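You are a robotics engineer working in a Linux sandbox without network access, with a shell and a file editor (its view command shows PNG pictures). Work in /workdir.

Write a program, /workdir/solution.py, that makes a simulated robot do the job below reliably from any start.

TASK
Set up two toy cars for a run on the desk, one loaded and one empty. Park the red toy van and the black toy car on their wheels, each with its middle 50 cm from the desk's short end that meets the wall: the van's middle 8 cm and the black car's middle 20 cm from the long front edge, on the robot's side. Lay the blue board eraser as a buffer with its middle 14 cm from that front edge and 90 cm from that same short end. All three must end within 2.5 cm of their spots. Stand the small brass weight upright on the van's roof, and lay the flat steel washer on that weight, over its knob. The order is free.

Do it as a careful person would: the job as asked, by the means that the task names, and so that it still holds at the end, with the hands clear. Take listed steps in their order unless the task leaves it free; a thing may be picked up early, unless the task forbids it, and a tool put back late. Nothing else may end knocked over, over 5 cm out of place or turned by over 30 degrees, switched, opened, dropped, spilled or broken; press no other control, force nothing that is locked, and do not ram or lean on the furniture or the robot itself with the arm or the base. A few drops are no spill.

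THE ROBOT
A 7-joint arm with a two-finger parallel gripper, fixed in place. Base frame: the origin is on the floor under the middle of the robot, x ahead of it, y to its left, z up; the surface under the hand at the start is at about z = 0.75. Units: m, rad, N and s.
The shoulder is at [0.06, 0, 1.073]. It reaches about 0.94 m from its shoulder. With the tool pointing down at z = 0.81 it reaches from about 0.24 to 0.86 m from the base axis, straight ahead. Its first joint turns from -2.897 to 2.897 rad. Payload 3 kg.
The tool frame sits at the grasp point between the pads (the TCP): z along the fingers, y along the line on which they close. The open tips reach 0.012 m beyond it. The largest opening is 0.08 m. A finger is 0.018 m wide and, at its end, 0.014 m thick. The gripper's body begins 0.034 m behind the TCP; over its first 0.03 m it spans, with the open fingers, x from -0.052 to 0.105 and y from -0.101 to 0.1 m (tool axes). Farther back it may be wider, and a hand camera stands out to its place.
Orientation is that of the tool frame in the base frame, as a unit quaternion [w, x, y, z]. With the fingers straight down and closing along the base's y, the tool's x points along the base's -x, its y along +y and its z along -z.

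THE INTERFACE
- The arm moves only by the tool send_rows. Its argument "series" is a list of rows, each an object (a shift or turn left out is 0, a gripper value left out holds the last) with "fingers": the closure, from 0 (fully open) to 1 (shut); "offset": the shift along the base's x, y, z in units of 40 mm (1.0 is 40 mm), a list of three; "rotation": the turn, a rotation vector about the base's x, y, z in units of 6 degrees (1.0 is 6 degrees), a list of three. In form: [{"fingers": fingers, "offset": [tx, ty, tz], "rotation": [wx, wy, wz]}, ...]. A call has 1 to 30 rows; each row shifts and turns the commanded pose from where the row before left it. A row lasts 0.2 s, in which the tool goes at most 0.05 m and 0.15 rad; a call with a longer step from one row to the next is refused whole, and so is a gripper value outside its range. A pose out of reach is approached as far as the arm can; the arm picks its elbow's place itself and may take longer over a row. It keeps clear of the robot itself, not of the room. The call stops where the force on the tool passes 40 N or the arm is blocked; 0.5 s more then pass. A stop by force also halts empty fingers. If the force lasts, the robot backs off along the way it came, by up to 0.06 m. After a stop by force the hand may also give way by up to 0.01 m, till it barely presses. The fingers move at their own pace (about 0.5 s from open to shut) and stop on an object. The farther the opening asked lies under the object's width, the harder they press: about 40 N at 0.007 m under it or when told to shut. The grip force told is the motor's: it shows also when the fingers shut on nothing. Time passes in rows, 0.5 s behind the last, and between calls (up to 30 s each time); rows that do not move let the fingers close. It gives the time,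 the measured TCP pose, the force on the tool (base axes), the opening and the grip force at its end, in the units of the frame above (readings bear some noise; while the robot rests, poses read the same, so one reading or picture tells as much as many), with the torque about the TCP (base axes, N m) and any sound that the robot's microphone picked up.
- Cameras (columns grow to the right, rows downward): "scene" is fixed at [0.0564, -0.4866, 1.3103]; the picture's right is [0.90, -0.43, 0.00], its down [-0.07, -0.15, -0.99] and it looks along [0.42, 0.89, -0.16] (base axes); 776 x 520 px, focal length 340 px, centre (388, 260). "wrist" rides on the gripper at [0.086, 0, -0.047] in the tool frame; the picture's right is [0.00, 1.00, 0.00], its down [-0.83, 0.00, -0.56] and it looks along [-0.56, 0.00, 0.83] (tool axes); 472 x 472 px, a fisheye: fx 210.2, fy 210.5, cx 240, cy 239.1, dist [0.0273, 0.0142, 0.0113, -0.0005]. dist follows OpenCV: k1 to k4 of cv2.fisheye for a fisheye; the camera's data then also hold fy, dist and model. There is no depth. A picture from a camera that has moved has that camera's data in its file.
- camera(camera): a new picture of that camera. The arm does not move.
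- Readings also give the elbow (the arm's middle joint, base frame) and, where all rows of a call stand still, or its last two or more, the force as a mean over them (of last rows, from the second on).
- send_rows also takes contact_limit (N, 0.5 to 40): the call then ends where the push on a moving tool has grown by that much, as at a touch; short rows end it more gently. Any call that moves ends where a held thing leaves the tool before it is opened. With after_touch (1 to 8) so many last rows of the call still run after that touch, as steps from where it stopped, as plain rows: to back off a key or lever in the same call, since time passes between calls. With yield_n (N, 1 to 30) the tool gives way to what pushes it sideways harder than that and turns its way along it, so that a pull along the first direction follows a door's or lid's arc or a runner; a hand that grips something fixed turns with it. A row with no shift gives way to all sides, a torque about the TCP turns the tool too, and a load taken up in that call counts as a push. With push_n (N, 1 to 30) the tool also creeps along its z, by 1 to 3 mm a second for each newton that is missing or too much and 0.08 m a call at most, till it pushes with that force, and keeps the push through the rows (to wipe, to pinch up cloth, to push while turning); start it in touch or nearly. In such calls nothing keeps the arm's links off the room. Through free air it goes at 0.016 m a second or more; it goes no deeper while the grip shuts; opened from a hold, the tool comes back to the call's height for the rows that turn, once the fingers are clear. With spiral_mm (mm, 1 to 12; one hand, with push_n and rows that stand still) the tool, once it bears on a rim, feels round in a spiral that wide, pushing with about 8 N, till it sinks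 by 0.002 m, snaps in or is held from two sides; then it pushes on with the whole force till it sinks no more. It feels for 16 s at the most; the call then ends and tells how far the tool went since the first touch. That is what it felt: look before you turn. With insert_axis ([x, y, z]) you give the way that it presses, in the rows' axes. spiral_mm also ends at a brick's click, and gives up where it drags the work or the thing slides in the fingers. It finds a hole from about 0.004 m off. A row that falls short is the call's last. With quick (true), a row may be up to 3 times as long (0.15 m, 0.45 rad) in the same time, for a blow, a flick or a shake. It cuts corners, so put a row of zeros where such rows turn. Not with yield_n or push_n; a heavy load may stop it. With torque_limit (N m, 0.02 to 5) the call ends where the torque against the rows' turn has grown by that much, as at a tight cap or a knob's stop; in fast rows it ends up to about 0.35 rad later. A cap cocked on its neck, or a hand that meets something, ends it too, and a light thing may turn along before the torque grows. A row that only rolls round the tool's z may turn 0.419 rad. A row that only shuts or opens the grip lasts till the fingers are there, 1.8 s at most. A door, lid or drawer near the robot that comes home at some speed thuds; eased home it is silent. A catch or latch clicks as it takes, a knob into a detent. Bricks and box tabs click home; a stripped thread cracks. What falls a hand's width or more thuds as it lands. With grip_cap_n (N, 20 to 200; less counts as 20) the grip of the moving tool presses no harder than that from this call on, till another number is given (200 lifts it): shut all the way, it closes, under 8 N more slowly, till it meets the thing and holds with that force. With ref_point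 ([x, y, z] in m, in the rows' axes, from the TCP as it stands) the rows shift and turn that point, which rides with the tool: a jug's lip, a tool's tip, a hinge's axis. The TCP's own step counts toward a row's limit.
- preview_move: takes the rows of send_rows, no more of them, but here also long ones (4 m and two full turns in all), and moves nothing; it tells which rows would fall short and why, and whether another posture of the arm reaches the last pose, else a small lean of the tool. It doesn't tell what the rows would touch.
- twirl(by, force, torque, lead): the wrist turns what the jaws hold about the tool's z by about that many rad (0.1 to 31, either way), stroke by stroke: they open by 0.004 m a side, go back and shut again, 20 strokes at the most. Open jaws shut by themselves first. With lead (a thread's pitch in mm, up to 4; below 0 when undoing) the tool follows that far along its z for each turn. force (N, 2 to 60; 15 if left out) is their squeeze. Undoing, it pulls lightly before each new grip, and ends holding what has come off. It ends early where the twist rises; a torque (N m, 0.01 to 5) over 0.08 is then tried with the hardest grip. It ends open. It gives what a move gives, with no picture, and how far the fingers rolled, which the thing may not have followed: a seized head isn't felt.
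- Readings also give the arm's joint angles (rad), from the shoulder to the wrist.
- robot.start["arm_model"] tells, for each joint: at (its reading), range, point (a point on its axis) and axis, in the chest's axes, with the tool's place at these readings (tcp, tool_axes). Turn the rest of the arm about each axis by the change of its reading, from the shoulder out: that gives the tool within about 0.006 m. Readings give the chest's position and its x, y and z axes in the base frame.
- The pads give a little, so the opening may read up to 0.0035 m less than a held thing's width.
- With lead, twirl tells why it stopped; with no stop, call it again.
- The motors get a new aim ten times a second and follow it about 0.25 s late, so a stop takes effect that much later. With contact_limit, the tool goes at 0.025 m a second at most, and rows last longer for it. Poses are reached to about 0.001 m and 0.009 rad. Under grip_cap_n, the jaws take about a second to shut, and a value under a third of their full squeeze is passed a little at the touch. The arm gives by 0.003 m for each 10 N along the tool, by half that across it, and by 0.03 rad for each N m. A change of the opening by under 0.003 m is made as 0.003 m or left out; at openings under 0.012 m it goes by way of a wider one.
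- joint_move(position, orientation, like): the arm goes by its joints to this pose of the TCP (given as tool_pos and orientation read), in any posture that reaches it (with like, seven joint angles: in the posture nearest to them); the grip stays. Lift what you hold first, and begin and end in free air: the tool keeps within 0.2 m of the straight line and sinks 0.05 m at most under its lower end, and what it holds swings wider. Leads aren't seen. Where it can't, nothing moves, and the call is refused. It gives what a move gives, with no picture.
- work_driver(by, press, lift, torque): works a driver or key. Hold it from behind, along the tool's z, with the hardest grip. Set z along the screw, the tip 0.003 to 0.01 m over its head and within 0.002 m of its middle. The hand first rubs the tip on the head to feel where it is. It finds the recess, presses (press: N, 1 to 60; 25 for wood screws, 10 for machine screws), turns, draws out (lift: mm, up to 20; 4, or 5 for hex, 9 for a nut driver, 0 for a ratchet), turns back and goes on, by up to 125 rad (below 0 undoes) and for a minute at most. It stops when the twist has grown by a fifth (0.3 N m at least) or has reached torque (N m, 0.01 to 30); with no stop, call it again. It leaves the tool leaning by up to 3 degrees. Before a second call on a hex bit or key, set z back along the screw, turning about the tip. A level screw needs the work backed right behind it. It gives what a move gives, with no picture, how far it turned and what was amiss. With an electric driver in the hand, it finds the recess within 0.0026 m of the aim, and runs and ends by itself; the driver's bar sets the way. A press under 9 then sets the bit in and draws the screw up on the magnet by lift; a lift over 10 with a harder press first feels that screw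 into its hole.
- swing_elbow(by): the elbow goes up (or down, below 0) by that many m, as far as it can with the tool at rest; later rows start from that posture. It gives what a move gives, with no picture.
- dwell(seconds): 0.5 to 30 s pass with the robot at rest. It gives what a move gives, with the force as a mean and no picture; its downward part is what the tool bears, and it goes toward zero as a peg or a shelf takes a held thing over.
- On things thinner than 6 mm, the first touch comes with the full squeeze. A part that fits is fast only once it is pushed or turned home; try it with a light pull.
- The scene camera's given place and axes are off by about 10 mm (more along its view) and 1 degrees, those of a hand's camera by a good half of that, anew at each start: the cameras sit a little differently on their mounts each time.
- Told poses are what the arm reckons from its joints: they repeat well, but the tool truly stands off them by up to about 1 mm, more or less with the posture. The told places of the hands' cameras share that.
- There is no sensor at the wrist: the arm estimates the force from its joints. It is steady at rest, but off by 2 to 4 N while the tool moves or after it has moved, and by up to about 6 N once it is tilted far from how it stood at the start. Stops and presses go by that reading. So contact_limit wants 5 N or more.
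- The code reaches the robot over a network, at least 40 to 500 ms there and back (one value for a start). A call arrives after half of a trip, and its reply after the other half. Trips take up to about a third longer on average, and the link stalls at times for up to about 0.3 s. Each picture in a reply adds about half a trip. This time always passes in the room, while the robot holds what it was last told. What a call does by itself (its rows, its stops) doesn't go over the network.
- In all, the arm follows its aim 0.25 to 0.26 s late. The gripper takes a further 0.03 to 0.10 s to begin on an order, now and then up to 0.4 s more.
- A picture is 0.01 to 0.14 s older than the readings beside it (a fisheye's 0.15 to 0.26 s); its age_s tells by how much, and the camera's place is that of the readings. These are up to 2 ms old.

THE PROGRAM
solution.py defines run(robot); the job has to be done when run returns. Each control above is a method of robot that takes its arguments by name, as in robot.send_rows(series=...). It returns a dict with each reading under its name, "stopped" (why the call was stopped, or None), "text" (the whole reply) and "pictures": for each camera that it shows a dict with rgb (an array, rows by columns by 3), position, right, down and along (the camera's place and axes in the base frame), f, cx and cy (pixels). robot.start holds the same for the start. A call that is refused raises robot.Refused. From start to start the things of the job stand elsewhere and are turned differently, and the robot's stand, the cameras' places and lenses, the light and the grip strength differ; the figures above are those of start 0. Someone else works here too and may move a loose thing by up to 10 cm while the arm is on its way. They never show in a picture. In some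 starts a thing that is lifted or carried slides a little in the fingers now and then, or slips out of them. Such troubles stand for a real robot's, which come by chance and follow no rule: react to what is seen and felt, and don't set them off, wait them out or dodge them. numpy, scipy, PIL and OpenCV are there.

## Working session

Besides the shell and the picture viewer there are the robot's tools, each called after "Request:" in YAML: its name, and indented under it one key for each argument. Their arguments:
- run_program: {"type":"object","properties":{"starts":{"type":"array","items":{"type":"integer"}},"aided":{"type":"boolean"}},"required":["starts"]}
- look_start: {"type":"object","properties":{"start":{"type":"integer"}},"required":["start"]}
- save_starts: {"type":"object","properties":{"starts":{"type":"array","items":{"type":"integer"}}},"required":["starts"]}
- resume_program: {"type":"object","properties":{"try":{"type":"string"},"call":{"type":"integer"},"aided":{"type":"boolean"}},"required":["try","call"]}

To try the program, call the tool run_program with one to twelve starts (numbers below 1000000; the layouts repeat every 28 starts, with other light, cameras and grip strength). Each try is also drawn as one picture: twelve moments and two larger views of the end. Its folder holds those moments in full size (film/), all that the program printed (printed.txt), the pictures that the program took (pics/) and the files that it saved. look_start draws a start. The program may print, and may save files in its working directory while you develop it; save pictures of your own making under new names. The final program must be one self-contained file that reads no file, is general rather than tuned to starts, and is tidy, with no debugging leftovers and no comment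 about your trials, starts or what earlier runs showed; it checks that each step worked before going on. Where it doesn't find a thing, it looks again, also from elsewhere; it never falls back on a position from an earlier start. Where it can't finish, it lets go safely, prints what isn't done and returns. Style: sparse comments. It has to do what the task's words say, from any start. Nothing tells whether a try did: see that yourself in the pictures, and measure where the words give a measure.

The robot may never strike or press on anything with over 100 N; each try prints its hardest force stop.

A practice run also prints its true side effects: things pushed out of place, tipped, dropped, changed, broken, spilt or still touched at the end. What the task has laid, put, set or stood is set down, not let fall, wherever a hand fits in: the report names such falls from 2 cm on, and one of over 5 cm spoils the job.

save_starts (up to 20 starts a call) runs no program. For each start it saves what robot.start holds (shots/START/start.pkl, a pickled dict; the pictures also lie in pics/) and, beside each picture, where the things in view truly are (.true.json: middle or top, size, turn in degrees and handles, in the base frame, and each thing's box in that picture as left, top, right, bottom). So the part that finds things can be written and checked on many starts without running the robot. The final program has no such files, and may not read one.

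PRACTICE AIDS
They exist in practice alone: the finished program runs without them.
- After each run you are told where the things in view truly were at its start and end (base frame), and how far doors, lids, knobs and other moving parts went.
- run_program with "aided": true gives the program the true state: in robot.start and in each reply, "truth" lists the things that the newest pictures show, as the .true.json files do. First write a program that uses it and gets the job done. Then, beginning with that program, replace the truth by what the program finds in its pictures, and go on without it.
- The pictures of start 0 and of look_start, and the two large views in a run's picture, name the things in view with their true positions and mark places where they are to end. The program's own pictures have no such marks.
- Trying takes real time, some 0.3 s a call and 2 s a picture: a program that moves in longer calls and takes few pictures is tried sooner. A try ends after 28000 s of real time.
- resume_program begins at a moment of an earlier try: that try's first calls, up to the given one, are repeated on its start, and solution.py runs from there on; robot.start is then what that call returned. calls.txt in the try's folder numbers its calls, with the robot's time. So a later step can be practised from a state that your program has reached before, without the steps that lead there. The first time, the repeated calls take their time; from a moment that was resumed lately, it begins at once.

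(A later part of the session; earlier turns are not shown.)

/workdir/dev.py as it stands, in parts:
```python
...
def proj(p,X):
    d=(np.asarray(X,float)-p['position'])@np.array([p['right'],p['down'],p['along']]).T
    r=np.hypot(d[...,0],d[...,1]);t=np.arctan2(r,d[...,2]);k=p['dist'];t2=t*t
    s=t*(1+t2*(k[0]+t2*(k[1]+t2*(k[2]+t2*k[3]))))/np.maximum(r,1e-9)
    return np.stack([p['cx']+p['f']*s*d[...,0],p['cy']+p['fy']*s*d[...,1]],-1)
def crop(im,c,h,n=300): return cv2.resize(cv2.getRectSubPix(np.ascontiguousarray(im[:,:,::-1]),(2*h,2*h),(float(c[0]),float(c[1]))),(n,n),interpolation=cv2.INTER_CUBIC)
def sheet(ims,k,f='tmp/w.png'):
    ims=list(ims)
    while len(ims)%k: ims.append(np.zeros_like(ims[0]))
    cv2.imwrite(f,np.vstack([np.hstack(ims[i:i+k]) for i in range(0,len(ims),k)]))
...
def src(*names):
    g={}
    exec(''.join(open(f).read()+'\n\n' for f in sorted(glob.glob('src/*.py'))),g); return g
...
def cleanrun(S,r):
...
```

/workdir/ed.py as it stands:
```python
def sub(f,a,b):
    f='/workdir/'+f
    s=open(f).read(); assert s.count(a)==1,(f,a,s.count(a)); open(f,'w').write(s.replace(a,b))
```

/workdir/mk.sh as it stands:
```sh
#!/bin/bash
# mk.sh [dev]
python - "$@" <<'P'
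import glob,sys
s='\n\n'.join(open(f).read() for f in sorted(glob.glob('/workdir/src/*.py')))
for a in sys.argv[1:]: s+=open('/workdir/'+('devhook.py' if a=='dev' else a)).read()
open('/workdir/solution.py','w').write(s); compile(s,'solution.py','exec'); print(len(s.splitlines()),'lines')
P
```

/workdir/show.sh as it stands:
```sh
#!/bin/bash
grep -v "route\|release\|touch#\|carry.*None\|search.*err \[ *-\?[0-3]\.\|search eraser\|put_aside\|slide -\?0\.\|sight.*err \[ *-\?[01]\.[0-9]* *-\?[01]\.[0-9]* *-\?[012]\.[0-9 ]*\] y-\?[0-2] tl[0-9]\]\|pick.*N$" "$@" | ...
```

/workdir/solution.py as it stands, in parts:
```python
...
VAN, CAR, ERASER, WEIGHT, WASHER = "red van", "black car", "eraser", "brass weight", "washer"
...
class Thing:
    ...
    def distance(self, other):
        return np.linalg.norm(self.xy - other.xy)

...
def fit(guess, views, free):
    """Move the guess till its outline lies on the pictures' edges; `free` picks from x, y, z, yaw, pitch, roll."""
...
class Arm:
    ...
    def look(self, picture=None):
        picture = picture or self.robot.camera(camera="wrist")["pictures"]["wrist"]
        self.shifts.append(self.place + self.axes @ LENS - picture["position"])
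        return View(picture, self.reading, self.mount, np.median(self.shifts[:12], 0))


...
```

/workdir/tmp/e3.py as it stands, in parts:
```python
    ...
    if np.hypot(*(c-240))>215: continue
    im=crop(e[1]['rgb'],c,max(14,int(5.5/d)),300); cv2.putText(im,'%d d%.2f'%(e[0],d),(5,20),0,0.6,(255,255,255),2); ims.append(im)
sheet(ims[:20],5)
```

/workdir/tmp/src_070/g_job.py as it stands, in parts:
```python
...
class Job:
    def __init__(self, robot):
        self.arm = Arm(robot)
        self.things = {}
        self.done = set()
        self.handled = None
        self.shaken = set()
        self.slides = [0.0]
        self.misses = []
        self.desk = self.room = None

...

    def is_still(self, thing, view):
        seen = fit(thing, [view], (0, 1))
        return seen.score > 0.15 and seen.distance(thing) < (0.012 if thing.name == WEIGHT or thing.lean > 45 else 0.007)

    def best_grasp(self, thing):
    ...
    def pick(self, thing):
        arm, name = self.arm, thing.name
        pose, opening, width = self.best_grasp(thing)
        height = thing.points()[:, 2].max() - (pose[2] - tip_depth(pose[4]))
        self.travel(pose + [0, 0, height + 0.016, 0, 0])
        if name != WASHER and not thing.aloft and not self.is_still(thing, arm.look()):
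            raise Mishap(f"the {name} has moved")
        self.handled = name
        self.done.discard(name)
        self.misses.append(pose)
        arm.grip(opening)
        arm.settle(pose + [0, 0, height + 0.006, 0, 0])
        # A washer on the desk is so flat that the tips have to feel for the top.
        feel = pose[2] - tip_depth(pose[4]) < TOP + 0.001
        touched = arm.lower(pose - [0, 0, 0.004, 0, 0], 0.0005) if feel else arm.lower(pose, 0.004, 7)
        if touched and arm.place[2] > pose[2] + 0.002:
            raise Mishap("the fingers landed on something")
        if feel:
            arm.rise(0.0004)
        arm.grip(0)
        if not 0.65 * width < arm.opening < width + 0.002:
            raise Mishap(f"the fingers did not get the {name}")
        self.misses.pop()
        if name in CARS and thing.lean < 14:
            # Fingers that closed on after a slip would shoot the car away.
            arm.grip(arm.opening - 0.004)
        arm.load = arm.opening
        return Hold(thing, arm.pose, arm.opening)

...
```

View /workdir/tmp/w.png

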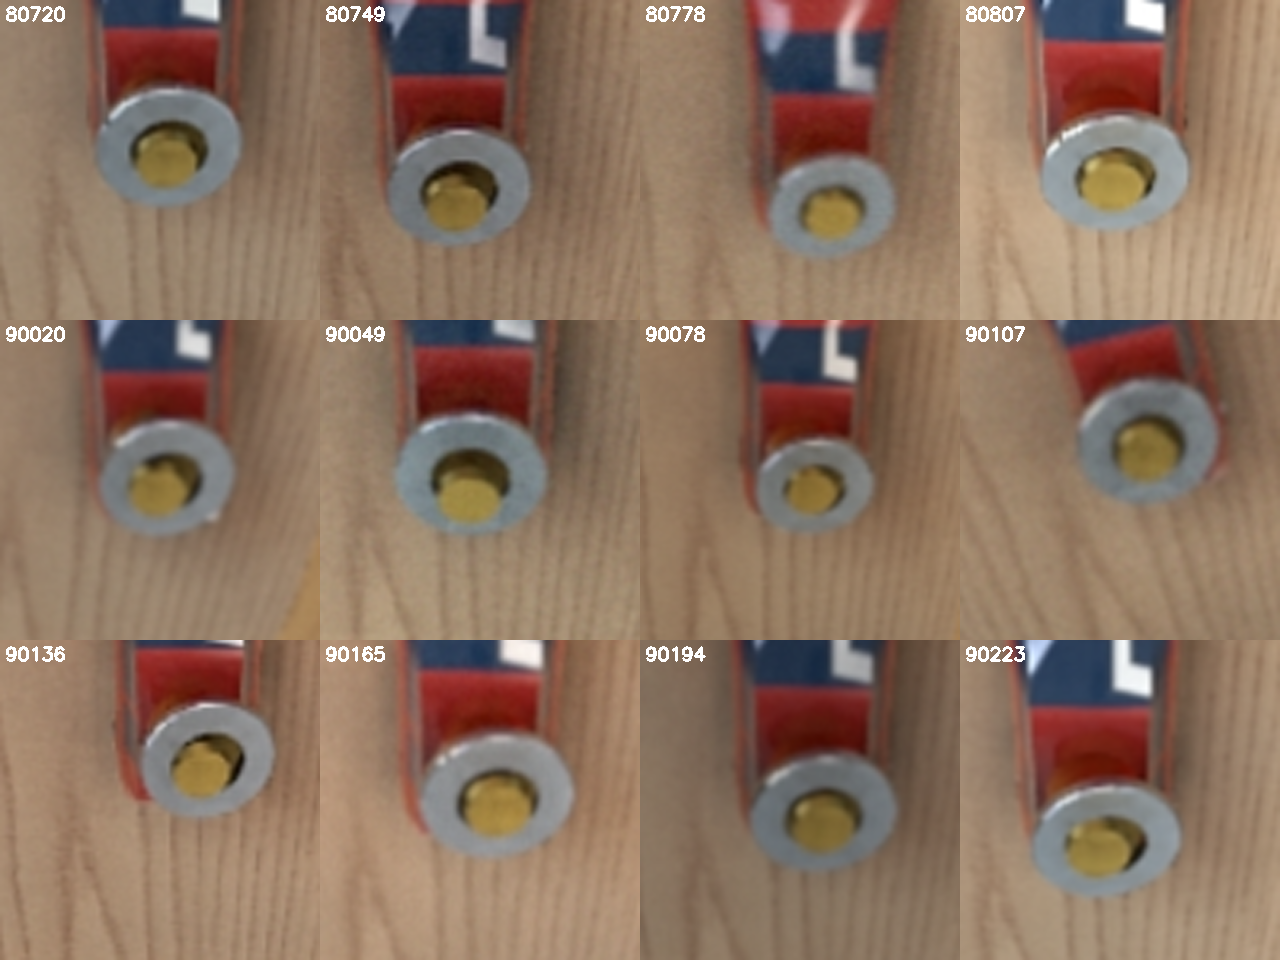

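```bash
cd /workdir && ./mk.sh dev
```

```text
1537 lines
```

Request:
run_program:
  starts: [90223,90078]
  aided: true

```text
start 90223: the program ran to its end; ended at 776 s after 346 calls; force stops 0; side effects: none; picture: runs/071_start90223/film.png
truly, at the start (base frame, m): red toy van middle [0.541, 0.091, 0.764], turned 45.0 degrees; oak desk middle [0.717, 0.313, 0.375], turned 45.0 degrees; black toy car middle [0.757, 0.283, 0.762], turned -17.0 degrees; board eraser middle [0.373, 0.215, 0.764], turned 45.0 degrees; twenty gram weight middle [0.441, 0.29, 0.758], turned -151.0 degrees; washer middle [0.566, 0.027, 0.751], turned 159.0 degrees; microphone mute key middle [0.504, 0.44, 0.925], slid to -0.0 (shut 0.0, open 0.002); microphone head middle [0.504, 0.44, 0.87], turned to -0.0 degrees (shut 0.0, open 35.0); portable drive middle [0.671, 0.265, 0.761], turned 124.0 degrees; blue toy car middle [0.614, 0.349, 0.762], turned -56.0 degrees; desk microphone middle [0.504, 0.44, 0.8], turned 45.0 degrees; white bottle cap middle [0.619, 0.477, 0.76], turned 45.0 degrees; top right desk drawer middle [0.437, 0.373, 0.614], slid to 0.0 (shut 0.0, open 0.4); kit leaflet middle [0.407, 0.563, 0.751], its own corners [[0.418, 0.473, 0.75], [0.496, 0.543, 0.751], [0.397, 0.653, 0.75], [0.319, 0.583, 0.75]], 100% lying open
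truly, at the end (base frame, m): red toy van middle [0.214, 0.395, 0.764], turned -45.0 degrees; oak desk middle [0.717, 0.313, 0.375], turned 45.0 degrees; black toy car middle [0.3, 0.481, 0.762], turned -46.0 degrees; board eraser middle [0.539, 0.154, 0.764], turned 45.0 degrees; twenty gram weight middle [0.206, 0.404, 0.782], turned -151.0 degrees; washer middle [0.206, 0.404, 0.785], turned -168.0 degrees; black car front right wheel middle [0.309, 0.457, 0.756], turned to 369.5 degrees (shut 0.0, open 360.0); microphone head middle [0.504, 0.44, 0.87], turned to -0.0 degrees (shut 0.0, open 35.0); kit leaflet middle [0.407, 0.563, 0.751], its own corners [[0.418, 0.473, 0.75], [0.496, 0.543, 0.751], [0.397, 0.653, 0.75], [0.319, 0.583, 0.75]], 100% lying open; desk microphone middle [0.504, 0.44, 0.8], turned 45.0 degrees; phone home key middle [0.398, 0.68, 0.761], slid to -0.0 (shut 0.0, open 0.002); open bead bag middle [0.265, 0.782, 0.759]; top right desk drawer middle [0.437, 0.373, 0.614], slid to 0.0 (shut 0.0, open 0.4); pen middle [0.453, 0.711, 0.765], turned 48.0 degrees
truly, parts that move: microphone mute key slides from 0 (shut) to 2 (open) mm: -0 at the start, -0 to -0 on the way, -0 at the end; microphone head turns from 0 (shut) to 35 (open) degrees: -0 at the start, -0 to -0 on the way, -0 at the end; top right desk drawer slides from 0 (shut) to 400 (open) mm: 0 at the start, 0 to 0 on the way, 0 at the end; top left desk drawer slides from 0 (shut) to 400 (open) mm: 0 at the start, 0 to 0 on the way, 0 at the end; phone home key slides from 0 (shut) to 2 (open) mm: -0 at the start, -0 to -0 on the way, -0 at the end; monitor screen turns from 0 (shut) to 15 (open) degrees: -0 at the start, -0 to -0 on the way, -0 at the end; red van front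 left wheel turns from 0 (shut) to 360 (open) degrees: 0 at the start, -2.2 to 0 on the way, -2.2 at the end; red van rear left wheel turns from 0 (shut) to 360 (open) degrees: 0 at the start, -4 to 0 on the way, -4 at the end
black car: it slipped from the fingers / washer: the fingers did not get the washer / washer: it slipped from the fingers / washer: it slipped from the fingers / Done. t776 calls 346 pics 65 cpu 62

start 90078: the program ran to its end; ended at 492 s after 234 calls; force stops 0; side effects: none; picture: runs/071_start90078/film.png
truly, at the start (base frame, m): red toy van middle [0.623, 0.189, 0.764], turned 45.0 degrees; oak desk middle [0.752, 0.349, 0.375], turned 45.0 degrees; black toy car middle [0.819, 0.318, 0.762], turned -17.0 degrees; board eraser middle [0.444, 0.28, 0.764], turned 45.0 degrees; twenty gram weight middle [0.663, 0.1, 0.758], turned -132.0 degrees; washer middle [0.518, 0.285, 0.751], turned 110.0 degrees; microphone mute key middle [0.54, 0.476, 0.925], slid to -0.0 (shut 0.0, open 0.002); kit leaflet middle [0.443, 0.598, 0.751], its own corners [[0.453, 0.508, 0.75], [0.531, 0.578, 0.751], [0.432, 0.688, 0.75], [0.354, 0.618, 0.75]], 100% lying open; microphone head middle [0.54, 0.476, 0.87], turned to -0.0 degrees (shut 0.0, open 35.0); desk microphone middle [0.54, 0.476, 0.8], turned 45.0 degrees; open bead bag middle [0.3, 0.818, 0.759]; pen middle [0.489, 0.746, 0.765], turned 48.0 degrees; mobile phone middle [0.48, 0.762, 0.755], turned 45.0 degrees; top left desk drawer middle [0.166, 0.715, 0.614], slid to 0.0 (shut 0.0, open 0.4); top right desk drawer middle [0.472, 0.408, 0.614], slid to 0.0 (shut 0.0, open 0.4); microphone cord middle [0.617, 0.61, 0.781]
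truly, at the end (base frame, m): red toy van middle [0.249, 0.431, 0.764], turned -46.0 degrees; oak desk middle [0.752, 0.349, 0.375], turned 45.0 degrees; black toy car middle [0.335, 0.515, 0.762], turned -45.0 degrees; board eraser middle [0.575, 0.189, 0.764], turned 45.0 degrees; twenty gram weight middle [0.24, 0.439, 0.782], turned -132.0 degrees; washer middle [0.238, 0.439, 0.785], turned 107.0 degrees; microphone mute key middle [0.54, 0.476, 0.925], slid to -0.0 (shut 0.0, open 0.002); microphone head middle [0.54, 0.476, 0.87], turned to -0.0 degrees (shut 0.0, open 35.0); kit leaflet middle [0.443, 0.598, 0.751], its own corners [[0.453, 0.508, 0.75], [0.531, 0.578, 0.751], [0.432, 0.688, 0.75], [0.354, 0.618, 0.75]], 100% lying open; desk microphone middle [0.54, 0.476, 0.8], turned 45.0 degrees; phone home key middle [0.433, 0.716, 0.761], slid to -0.0 (shut 0.0, open 0.002); open bead bag middle [0.3, 0.818, 0.759]; top right desk drawer middle [0.472, 0.408, 0.614], slid to 0.0 (shut 0.0, open 0.4); pen middle [0.489, 0.746, 0.765], turned 48.0 degrees
truly, parts that move: microphone mute key slides from 0 (shut) to 2 (open) mm: -0 at the start, -0 to -0 on the way, -0 at the end; microphone head turns from 0 (shut) to 35 (open) degrees: -0 at the start, -0 to -0 on the way, -0 at the end; top left desk drawer slides from 0 (shut) to 400 (open) mm: 0 at the start, 0 to 0 on the way, 0 at the end; top right desk drawer slides from 0 (shut) to 400 (open) mm: 0 at the start, 0 to 0 on the way, 0 at the end; phone home key slides from 0 (shut) to 2 (open) mm: -0 at the start, -0 to -0 on the way, -0 at the end; monitor screen turns from 0 (shut) to 15 (open) degrees: -0 at the start, -0 to -0 on the way, -0 at the end; blue car rear right wheel turns from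 0 (shut) to 360 (open) degrees: 2.1 at the start, 2.1 to 2.1 on the way, 2.1 at the end; red van rear left wheel turns from 0 (shut) to 360 (open) degrees: 0 at the start, -6.7 to 0 on the way, -6.7 at the end
Done. t492 calls 234 pics 45 cpu 54
```

```bash
cd /workdir && ./mk.sh; for r in runs/071_*; do echo == $r; grep -v "route\|release" $r/out.txt | sed 's/ |  w0.0[78][0-9]* *$//' | cut -c1-180; done
```

```text
1450 lines
== runs/071_start90078
  #42-42 t62 p13 search red van -> red van(0.6224 0.1861 0.7620 y45 l0 s0.50)[err [-0.6 -2.9 -2. ] y-0 tl0]
  #42-42 t62 p13 search eraser -> eraser(0.4473 0.2799 0.7640 y45 l0 s0.63)[err [ 3.3 -0.1  0. ] y-0 tl0]
  #42-42 t62 p13 search black car -> black car(0.8193 0.3171 0.7600 y-15 l0 s0.64)[err [ 0.3 -0.9 -2. ] y2 tl0]
  #42-42 t62 p13 search brass weight -> brass weight(0.6632 0.0997 0.7583 y-45 l0 s0.67)[err [ 0.2 -0.3  0.3] y0 tl0]
  #42-42 t62 p13 search washer -> washer(0.5180 0.2854 0.7512 y-45 l0 s0.59)[err [-0.   0.4  0.2] y-0 tl0]
  #0-42 t62 p13 learn_desk  -> None
  #49-49 t97 p15 sight red van -> red van(0.6227 0.1883 0.7620 y45 l0 s0.64)[err [-0.3 -0.7 -2. ] y0 tl0]
  #49-57 t111 p16 pick red van -> [-0.0001  0.      0.0026] | [ 0.6229  0.188   0.7646 45.3896  0.1499] w0.0288 20N
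  #57-62 t137 p16 carry red van -> None | [  0.2499   0.4311   0.7872 -44.9226   0.0692] w0.0288 19N
      touch#63 ['set_down'] z14.9 [-0.6, -0.1, 0.6]
  #70-70 t152 p17 sight red van -> red van(0.2493 0.4314 0.7620 y-46 l0 s0.53)[err [ 0.3  0.4 -2. ] y0 tl0]
  #74-74 t160 p18 search black car -> None
  #74-81 t174 p20 find black car -> None
  #86-86 t181 p21 sight eraser -> eraser(0.4447 0.2801 0.7640 y45 l0 s0.81)[err [0.7 0.1 0. ] y-0 tl0]
  #86-95 t195 p22 pick eraser -> [ 0.0003 -0.      0.012 ] | [ 0.4444  0.2807  0.776  44.6666 -0.212 ] w0.0333 20N
  #95-97 t202 p22 carry eraser -> None | [ 0.5745  0.1885  0.795  44.6667 -0.0625] w0.0330 19N
      touch#98 ['set_down'] z25.8 [1.1, 1.0, 1.5]
  #105-105 t217 p23 sight eraser -> eraser(0.5754 0.1899 0.7640 y45 l0 s0.82)[err [0.4 0.9 0. ] y-0 tl0]
  #112-112 t231 p25 sight black car -> black car(0.8184 0.3176 0.7600 y-17 l0 s0.75)[err [-0.6 -0.4 -2. ] y-0 tl0]
  #112-120 t244 p26 pick black car -> [ 0.0003 -0.      0.0078] | [  0.8155   0.318    0.7672 163.0711  19.796 ] w0.0290 20N
  #120-125 t268 p26 carry black car -> None | [  0.3327   0.5192   0.7868 134.4246  19.8602] w0.0290 20N
      touch#127 ['set_down'] z17.6 [-0.2, 0.1, -0.3]
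  #134-134 t284 p27 sight black car -> black car(0.3348 0.5150 0.7600 y-45 l0 s0.67)[err [-0.2 -0.  -2. ] y0 tl0]
  #137-137 t288 p28 sight red van -> red van(0.2492 0.4312 0.7620 y-46 l0 s0.59)[err [ 0.2  0.2 -2. ] y-0 tl0]
  #146-146 t304 p30 sight brass weight -> brass weight(0.6621 0.0992 0.7583 y0 l0 s0.62)[err [-0.9 -0.8  0.3] y0 tl0]
  #146-154 t318 p31 pick brass weight -> [ 0.0005 -0.      0.0057] | [ 0.6623  0.0998  0.764  44.7724  0.1682] w0.0145 19N
  #154-159 t341 p31 carry brass weight -> None | [ 0.2425  0.4407  0.7933 44.0503  0.1719] w0.0145 19N
      touch#161 ['set_down'] z37.7 [1.6, 0.4, 0.3]
  #168-168 t353 p32 sight brass weight -> brass weight(0.2404 0.4393 0.7823 y0 l0 s0.79)[err [0.4 0.3 0.3] y0 tl6]
  #177-177 t367 p34 sight washer -> washer(0.5184 0.2847 0.7512 y0 l0 s0.61)[err [ 0.4 -0.3  0.2] y-0 tl0]
      touch#182 ['pick'] z12.0 [0.2, 0.4, 0.6]
  #177-184 t382 p34 pick washer -> [ 0.0007 -0.      0.0108] | [ 0.5188  0.2853  0.7621 44.5602 -0.2748] w0.0225 19N
  #184-187 t396 p34 carry washer -> None | [ 0.2412  0.4408  0.8086 45.0272 -0.5292] w0.0225 20N
      slide -0.5 mid [ 0.7 -0.  10.8] [ 1.5  0.3 10.6]
  #203-208 t426 p39 sight washer -> washer(0.2386 0.4386 0.7859 y0 l9 s0.62)[err [ 0.6 -0.4  0.9] y-0 tl9]
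  #213-213 t441 p40 sight eraser -> eraser(0.5749 0.1898 0.7640 y45 l0 s0.83)[err [-0.1  0.8  0. ] y-0 tl0]
  #218-218 t451 p41 sight black car -> black car(0.3347 0.5156 0.7600 y-45 l0 s0.64)[err [-0.3  0.6 -2. ] y0 tl0]
  #222-222 t463 p42 sight red van -> red van(0.2491 0.4309 0.7620 y-45 l0 s0.58)[err [ 0.1 -0.1 -2. ] y1 tl0]
  #225-230 t480 p45 sight washer -> washer(0.2385 0.4385 0.7861 y0 l10 s0.62)[err [ 0.5 -0.5  1.1] y-0 tl9]
Done.
== runs/071_start90223
  #42-42 t70 p13 search red van -> red van(0.5415 0.0916 0.7620 y45 l0 s0.58)[err [ 0.5  0.6 -2. ] y-0 tl0]
  #42-42 t70 p13 search eraser -> eraser(0.3750 0.2165 0.7640 y45 l0 s0.62)[err [2.  1.5 0. ] y-0 tl0]
  #42-42 t70 p13 search black car -> black car(0.7570 0.2833 0.7600 y-23 l0 s0.60)[err [-0.   0.3 -2. ] y-6 tl0]
  #42-42 t70 p13 search brass weight -> brass weight(0.4416 0.2912 0.7583 y-45 l0 s0.75)[err [0.6 1.2 0.3] y0 tl0]
  #42-42 t70 p13 search washer -> washer(0.5654 0.0279 0.7512 y-45 l0 s0.77)[err [-0.6  0.9  0.2] y0 tl0]
  #0-42 t70 p13 learn_desk  -> None
  #49-49 t105 p15 sight red van -> red van(0.5410 0.0921 0.7620 y45 l0 s0.59)[err [-0.   1.1 -2. ] y0 tl0]
  #49-57 t121 p16 pick red van -> [0.0003 0.     0.0032] | [ 0.5413  0.0923  0.7652 44.9218  0.274 ] w0.0289 19N
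  #57-62 t147 p16 carry red van -> None | [  0.2145   0.3966   0.7875 -45.0284   0.0877] w0.0289 19N
      touch#64 ['set_down'] z15.2 [0.1, 1.9, 0.5]
  #71-71 t164 p17 sight red van -> red van(0.2139 0.3955 0.7620 y-45 l0 s0.55)[err [-0.1  0.5 -2. ] y0 tl0]
  #75-75 t172 p18 search black car -> None
  #75-83 t187 p20 find black car -> None
  #88-88 t196 p21 sight eraser -> eraser(0.3730 0.2153 0.7640 y45 l0 s0.65)[err [-0.   0.3  0. ] y-0 tl0]
  #88-95 t209 p22 pick eraser -> [-0.0015 -0.      0.0142] | [ 0.3751  0.218   0.7779 44.7685 19.9715] w0.0335 17N
  #95-97 t218 p22 carry eraser -> None | [ 0.5407  0.1564  0.7968 44.7685 19.9715] w0.0328 17N
      touch#98 ['set_down'] z27.4 [-1.7, -0.3, 0.3]
  #105-105 t234 p23 search eraser -> eraser(0.5510 0.1667 0.7640 y45 l0 s0.51)[err [12.  12.7  0. ] y-0 tl0]
  #105-105 t234 p23 sight eraser -> eraser(0.5390 0.1548 0.7640 y45 l0 s0.78)[err [-0.   0.8  0. ] y-0 tl0]
  #114-114 t250 p25 sight black car -> black car(0.7564 0.2838 0.7600 y-17 l0 s0.61)[err [-0.6  0.8 -2. ] y0 tl0]
  #114-122 t266 p26 pick black car -> [0.0081 0.     0.0053] | [  0.7642   0.2814   0.7653 -16.682    0.1467] w0.0289 19N
      stop#127 stopped in row 13: the held thing left the tool; the commanded pose is now the measured on [0.3597, 0.4099, 0.7844] [-0.6, 1.9, -1.6] 0.0254
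  #122-127 carry black car RAISED Mishap('it slipped from the fingers')
black car: it slipped from the fingers
  #133-140 t323 p29 sight black car -> black car(0.3632 0.4059 0.7600 y32 l0 s0.52)[err [-1.8  0.9 -2. ] y0 tl0]
  #147-147 t339 p31 sight black car -> black car(0.3637 0.4061 0.7600 y32 l0 s0.54)[err [-1.3  1.1 -2. ] y0 tl0]
  #147-156 t359 p32 pick black car -> [ 0.0005 -0.      0.0055] | [ 0.364   0.4066  0.7655 32.7722  0.0906] w0.0293 19N
  #156-158 t367 p32 carry black car -> None | [  0.2995   0.4803   0.7847 -45.5395  -0.2557] w0.0293 19N
      touch#159 ['set_down'] z15.8 [1.1, 1.0, -0.7]
  #166-166 t387 p33 sight black car -> black car(0.2986 0.4813 0.7600 y-46 l0 s0.70)[err [-1.4  0.3 -2. ] y0 tl0]
  #169-169 t396 p34 sight red van -> red van(0.2141 0.3953 0.7620 y-45 l0 s0.54)[err [ 0.1  0.3 -2. ] y0 tl0]
  #178-178 t412 p36 sight brass weight -> brass weight(0.4413 0.2907 0.7583 y0 l0 s0.68)[err [0.3 0.7 0.3] y0 tl0]
  #178-187 t429 p37 pick brass weight -> [-0.0002 -0.      0.006 ] | [ 0.4407  0.291   0.7644 44.7726  0.0623] w0.0144 19N
  #187-190 t442 p37 carry brass weight -> None | [ 0.2069  0.4036  0.7941 44.7728  0.025 ] w0.0144 18N
      touch#191 ['set_down'] z38.0 [0.3, 0.5, 0.9]
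  #198-198 t454 p38 sight brass weight -> brass weight(0.2053 0.4046 0.7823 y0 l0 s0.81)[err [-0.7  0.6  0.3] y0 tl5]
  #207-207 t472 p40 sight washer -> washer(0.5656 0.0277 0.7512 y0 l0 s0.55)[err [-0.4  0.7  0.2] y-0 tl0]
      touch#213 ['pick'] z12.3 [-1.4, 2.3, 0.1]
  #207-215 pick washer(0.5656 0.0277 0.7512 y0 l0 s0.55)[err [-79.4  33.7   0.2] y-0 tl0] RAISED Mishap('the fingers did not get the washer')
washer: the fingers did not get the washer
  #221-221 t499 p41 search washer -> None
  #221-221 t499 p41 sight washer -> washer(0.5604 0.0204 0.7512 y0 l0 s0.00)[err [-84.6  26.4   0.2] y-0 tl0]
  #227-227 t514 p43 search washer -> washer(0.6447 -0.0065 0.7512 y-45 l0 s0.82)[err [-0.3 -0.5  0.2] y0 tl0]
  #221-227 t514 p43 find washer -> None
  #231-231 t520 p44 sight washer -> washer(0.6446 -0.0053 0.7512 y0 l0 s0.54)[err [-0.4  0.7  0.2] y-0 tl0]
  #238-238 t534 p46 sight washer -> washer(0.6447 -0.0051 0.7512 y0 l0 s0.54)[err [-0.3  0.9  0.2] y-0 tl0]
      touch#243 ['pick'] z12.4 [0.3, 0.4, 0.3]
  #238-245 t551 p46 pick washer -> [0.0008 0.     0.0111] | [ 0.6455 -0.0051  0.7624 14.8182 -0.0841] w0.0226 18N
      stop#249 stopped in row 10: the held thing left the tool; the commanded pose is now the measured on [0.4129, 0.2637, 0.7744] [0.9, -0.6, -0.6] 0.0
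  #245-249 carry washer RAISED Mishap('it slipped from the fingers')
washer: it slipped from the fingers
  #255-255 t578 p47 sight washer -> washer(0.4249 0.2571 0.7512 y0 l0 s0.54)[err [-0.1  1.1  0.2] y0 tl0]
  #259-259 t587 p48 sight brass weight -> brass weight(0.2054 0.4046 0.7823 y0 l0 s0.83)[err [-0.6  0.6  0.3] y0 tl5]
  #266-266 t599 p50 sight washer -> washer(0.4247 0.2570 0.7512 y0 l0 s0.56)[err [-0.3  1.   0.2] y0 tl0]
      touch#271 ['pick'] z12.2 [1.1, 0.9, -0.3]
  #266-273 t616 p50 pick washer -> [0.0004 0.     0.0108] | [ 0.4252  0.2572  0.762  44.6668 -0.    ] w0.0226 19N
      stop#274 stopped in row 4: the held thing left the tool; the commanded pose is now the measured one [0.4248, 0.2568, 0.7741] [1.0, -0.5, 0.2] 0.0082
  #273-274 carry washer RAISED Mishap('it slipped from the fingers')
washer: it slipped from the fingers
  #280-280 t626 p51 sight washer -> washer(0.4258 0.2582 0.7512 y0 l0 s0.58)[err [-0.2  1.2  0.2] y0 tl0]
  #284-284 t634 p52 sight brass weight -> brass weight(0.2055 0.4046 0.7823 y0 l0 s0.83)[err [-0.5  0.6  0.3] y0 tl5]
  #291-291 t647 p54 sight washer -> washer(0.4259 0.2581 0.7512 y0 l0 s0.57)[err [-0.1  1.1  0.2] y0 tl0]
      touch#296 ['pick'] z12.3 [0.3, 0.1, -0.1]
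  #291-298 t664 p54 pick washer -> [-0.0007 -0.      0.0111] | [ 0.4252  0.2578  0.7623 44.5172 -0.0626] w0.0226 19N
  #298-301 t676 p54 carry washer -> None | [ 0.2061  0.4049  0.8094 45.2844 -0.2381] w0.0226 18N
      slide 1.0 mid [-0.7 -0.  11.1] [ 0.   0.1 11.4]
  #317-322 t710 p59 sight washer -> washer(0.2053 0.4046 0.7860 y0 l2 s0.63)[err [-0.7  0.6  1. ] y0 tl4]
  #326-326 t725 p60 search eraser -> eraser(0.5517 0.1675 0.7640 y45 l0 s0.52)[err [12.7 13.5  0. ] y-0 tl0]
  #326-326 t725 p60 sight eraser -> eraser(0.5387 0.1549 0.7640 y45 l0 s0.78)[err [-0.3  0.9  0. ] y-0 tl0]
  #331-331 t736 p61 sight black car -> black car(0.2987 0.4812 0.7600 y-46 l0 s0.65)[err [-1.3  0.2 -2. ] y0 tl0]
  #334-334 t745 p62 sight red van -> red van(0.2138 0.3954 0.7620 y-45 l0 s0.57)[err [-0.2  0.4 -2. ] y-0 tl0]
  #337-342 t764 p65 sight washer -> washer(0.2054 0.4045 0.7859 y0 l2 s0.63)[err [-0.6  0.5  0.9] y0 tl4]
Done.
```

```bash
cd /workdir && grep -n "^def " dev.py; python3 - <<'E'
import sys; sys.path.insert(0,'.'); sys.path.insert(0,'tmp')
from dev import *
S=src()
P=cleanrun(S,'070_start90223')
for e in P[13:]:
    print(e[0], np.round(e[1]['position'],3), end=' | ')
E
```

```text
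2:def load(r): return pickle.load(open(glob.glob(f'runs/{r}*/log.pkl')[0],'rb'))
3:def proj(p,X):
8:def crop(im,c,h,n=300): return cv2.resize(cv2.getRectSubPix(np.ascontiguousarray(im[:,:,::-1]),(2*h,2*h),(float(c[0]),float(c[1]))),(n,n),interpolation=cv2.INTER_CUBIC)
9:def sheet(ims,k,f='tmp/w.png'):
13:def deskframe(e):
16:def src(*names):
19:def mkview(S,e,m):
22:def runs(pat='00[589]*'):
33:def overlay(S,v,things,h=None,n=300,cue=None):
44:def truthing(S,n,T): return S['standing'](n,T['centre'][:2],T['yaw'],T['foot_top_z'][0] if T['foot_top_z'][0]>0.76 else 0.75)
45:def devruns(pat):
51:def heat(H,K=2):
54:def surveys(pat='0*'):
59:def cleanrun(S,r):
71:def replay(S,r,n_end=None):
42 [0.65 0.38 1.02] | 45 [0.41 0.28 1.02] | 49 [0.54 0.09 0.9 ] | 52 [0.44 0.29 0.86] | 55 [0.38 0.23 0.84] | 61 [0.41 0.28 1.02] | 64 [0.44 0.29 1.02] | 67 [0.44 0.29 1.02] | 71 [0.54 0.09 0.9 ] | 74 [0.48 0.03 0.85] | 92 [0.21 0.4  0.9 ] | 96 [0.48 0.21 1.02] | 100 [0.76 0.28 1.02] | 104 [0.71 0.27 1.02] | 108 [0.37 0.22 0.91] | 111 [0.33 0.17 0.88] | 125 [0.54 0.15 0.9 ] | 128 [0.42 0.28 1.02] | 132 [0.76 0.28 0.9 ] | 135 [0.68 0.31 0.84] | 148 [0.74 0.17 0.9 ] | 151 [0.85 0.19 0.84] | 155 [0.72 0.07 0.83] | 158 [0.44 0.26 1.02] | 162 [0.73 0.18 0.9 ] | 165 [0.78 0.12 0.84] | 183 [0.3  0.48 0.9 ] | 187 [0.21 0.4  0.9 ] | 190 [0.35 0.34 1.02] | 195 [0.52 0.33 0.86] | 199 [0.5  0.25 0.84] | 214 [0.2  0.4  0.86] | 217 [0.21 0.4  0.9 ] | 220 [0.2  0.38 0.9 ] | 224 [0.26 0.44 1.02] | 228 [0.2  0.38 0.9 ] | 230 [0.2  0.4  0.86] | 233 [0.2  0.38 0.9 ] | 236 [0.16 0.33 0.83] | 242 [0.26 0.44 1.02] | 246 [0.2  0.38 0.9 ] | 248 [0.2  0.4  0.86] | 251 [0.16 0.33 0.83] | 258 [0.26 0.44 1.02] | 263 [0.2  0.37 0.9 ] | 266 [0.2  0.4  0.86] | 268 [0.2  0.38 0.9 ] | 271 [0.16 0.34 0.84] | 286 [0.2  0.5  0.86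] | 290 [0.26 0.44 1.02] | 295 [0.2  0.38 0.9 ] | 298 [0.25 0.34 0.88] | 313 [0.21 0.4  0.9 ] | 315 [0.21 0.4  0.9 ] | 319 [0.23 0.47 1.02] | 324 [0.2  0.5  0.86] | 327 [0.14 0.43 0.84] | 341 [0.21 0.4  0.86] | 345 [0.44 0.26 1.02] | 350 [0.56 0.03 0.85] | 368 [0.36 0.33 0.85] | 371 [0.2  0.41 0.88] | 375 [0.31 0.38 1.02] | 380 [0.37 0.32 0.85] | 391 [0.14 0.34 0.86] | 395 [0.14 0.34 0.84] | 402 [0.2  0.41 0.88] | 405 [0.14 0.45 0.87] | 407 [0.25 0.36 0.88] | 412 [0.54 0.16 0.9 ] | 417 [0.3  0.48 0.9 ] | 419 [0.21 0.4  0.9 ] | 422 [0.2  0.41 0.89] | 425 [0.14 0.44 0.88] | 427 [0.25 0.36 0.87] | 
```

```bash
cd /workdir && python3 - <<'E'
import sys; sys.path.insert(0,'.'); sys.path.insert(0,'tmp')
from dev import *
S=src()
P=cleanrun(S,'070_start90223'); ims=[]
for e in P:
    if e[0] in (52,55): X=np.array([.441,.29,.758])
    elif 214<=e[0]<=271 or e[0] in(286,324,327): X=np.array([.205,.39,.762]) if e[0]<280 else np.array([.2,.5,.758])
    else: continue
    c=proj(e[1],X); d=np.linalg.norm(e[1]['position']-X)
    if d>0.2: continue
    im=crop(e[1]['rgb'],c,max(14,int(12/d)),280); cv2.putText(im,'%d d%.2f'%(e[0],d),(5,20),0,0.6,(255,255,255),2); ims.append(im)
sheet(ims[:20],5)
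E
```

```text
(no output)
```

View /workdir/tmp/w.png

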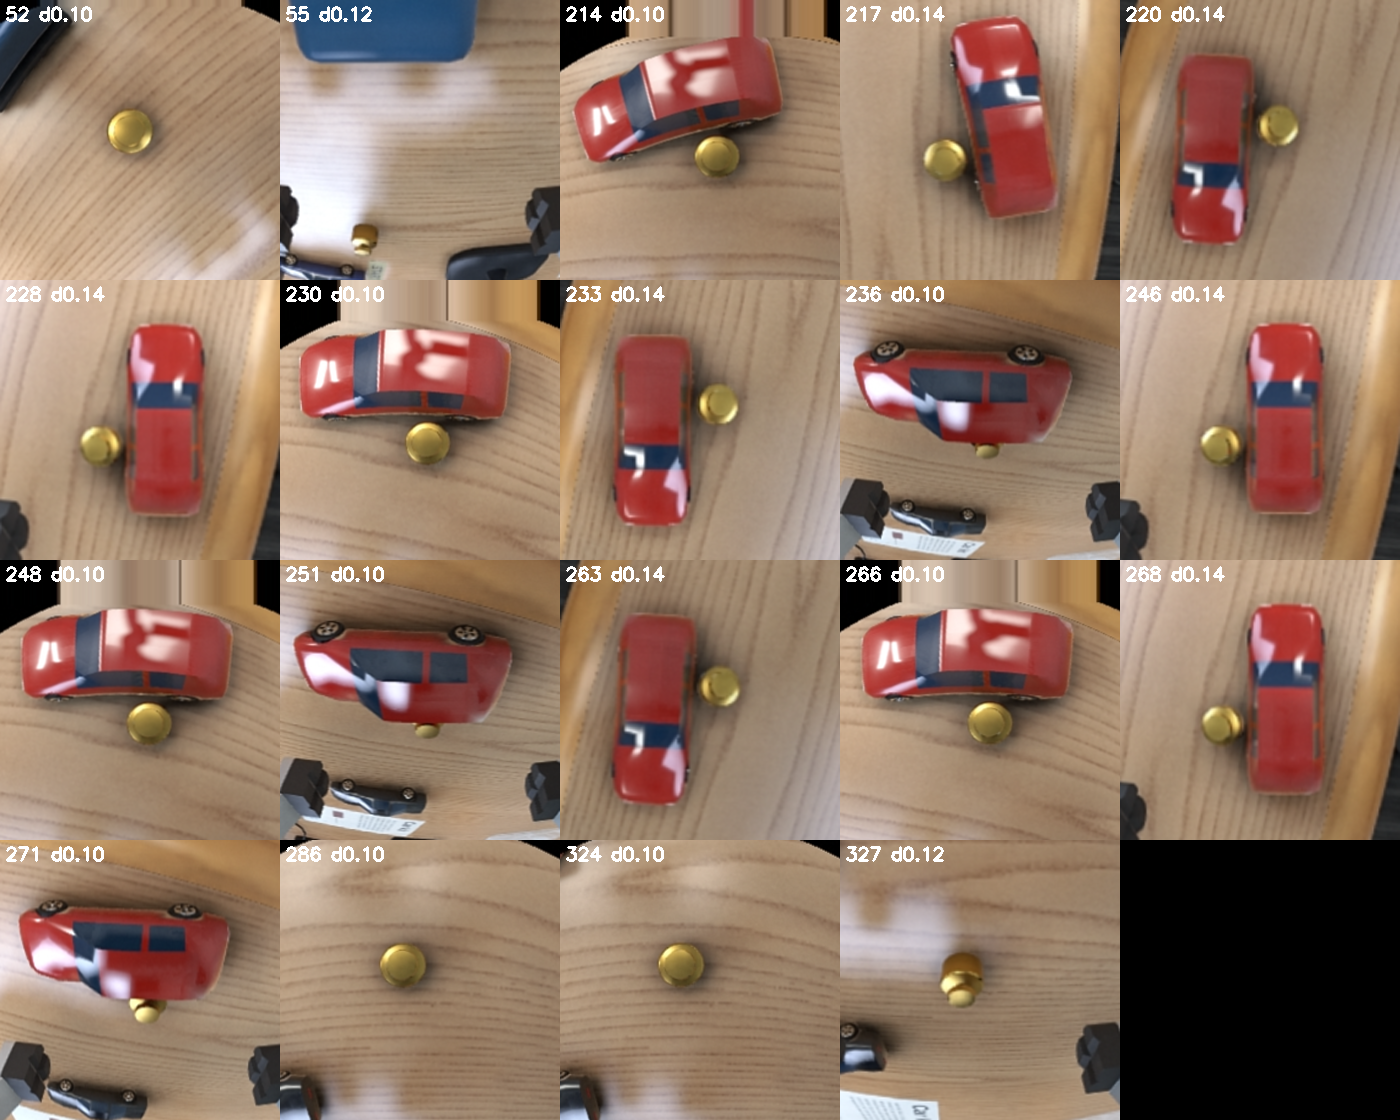

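```bash
cd /workdir && python3 - <<'E'
from ed import sub
sub('src/g_job.py','''    def is_still(self, thing, view):
        seen = fit(thing, [view], (0, 1))
        return seen.score > 0.15 and seen.distance(thing) < (0.012 if thing.name == WEIGHT or thing.lean > 45 else 0.007)
''','''    def has_gone(self, thing):
        """A last look before the grip; a thing that seemed gone before and is still there is merely hidden."""
        if self.doubted and self.doubted.name == thing.name and self.doubted.distance(thing) < 0.003:
            return False
        seen = fit(thing, [self.arm.look()], (0, 1))
        gone = seen.score < 0.15 or seen.distance(thing) > (0.012 if thing.name == WEIGHT or thing.lean > 45 else 0.007)
        self.doubted = thing if gone else None
        return gone
''')
sub('src/g_job.py','''not thing.aloft and not self.is_still(thing, arm.look()):''','''not thing.aloft and self.has_gone(thing):''')
sub('src/g_job.py','''        self.handled = None
        self.shaken = set()''','''        self.handled = self.doubted = None
        self.shaken = set()''')
E
grep -n "is_still" -r src devhook.py; awk 'length>130' src/*.py; ./mk.sh; cp solution.py cand_072.py
```

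```text
devhook.py:50:        if k == 'is_still' and r or k == 'search' and r and len(a) > 2 and np.linalg.norm(r.xy - a[2]) < 0.015: return r
devhook.py:54:for _k in 'learn_desk search find sight pick carry release put_aside is_still'.split():
1455 lines
```

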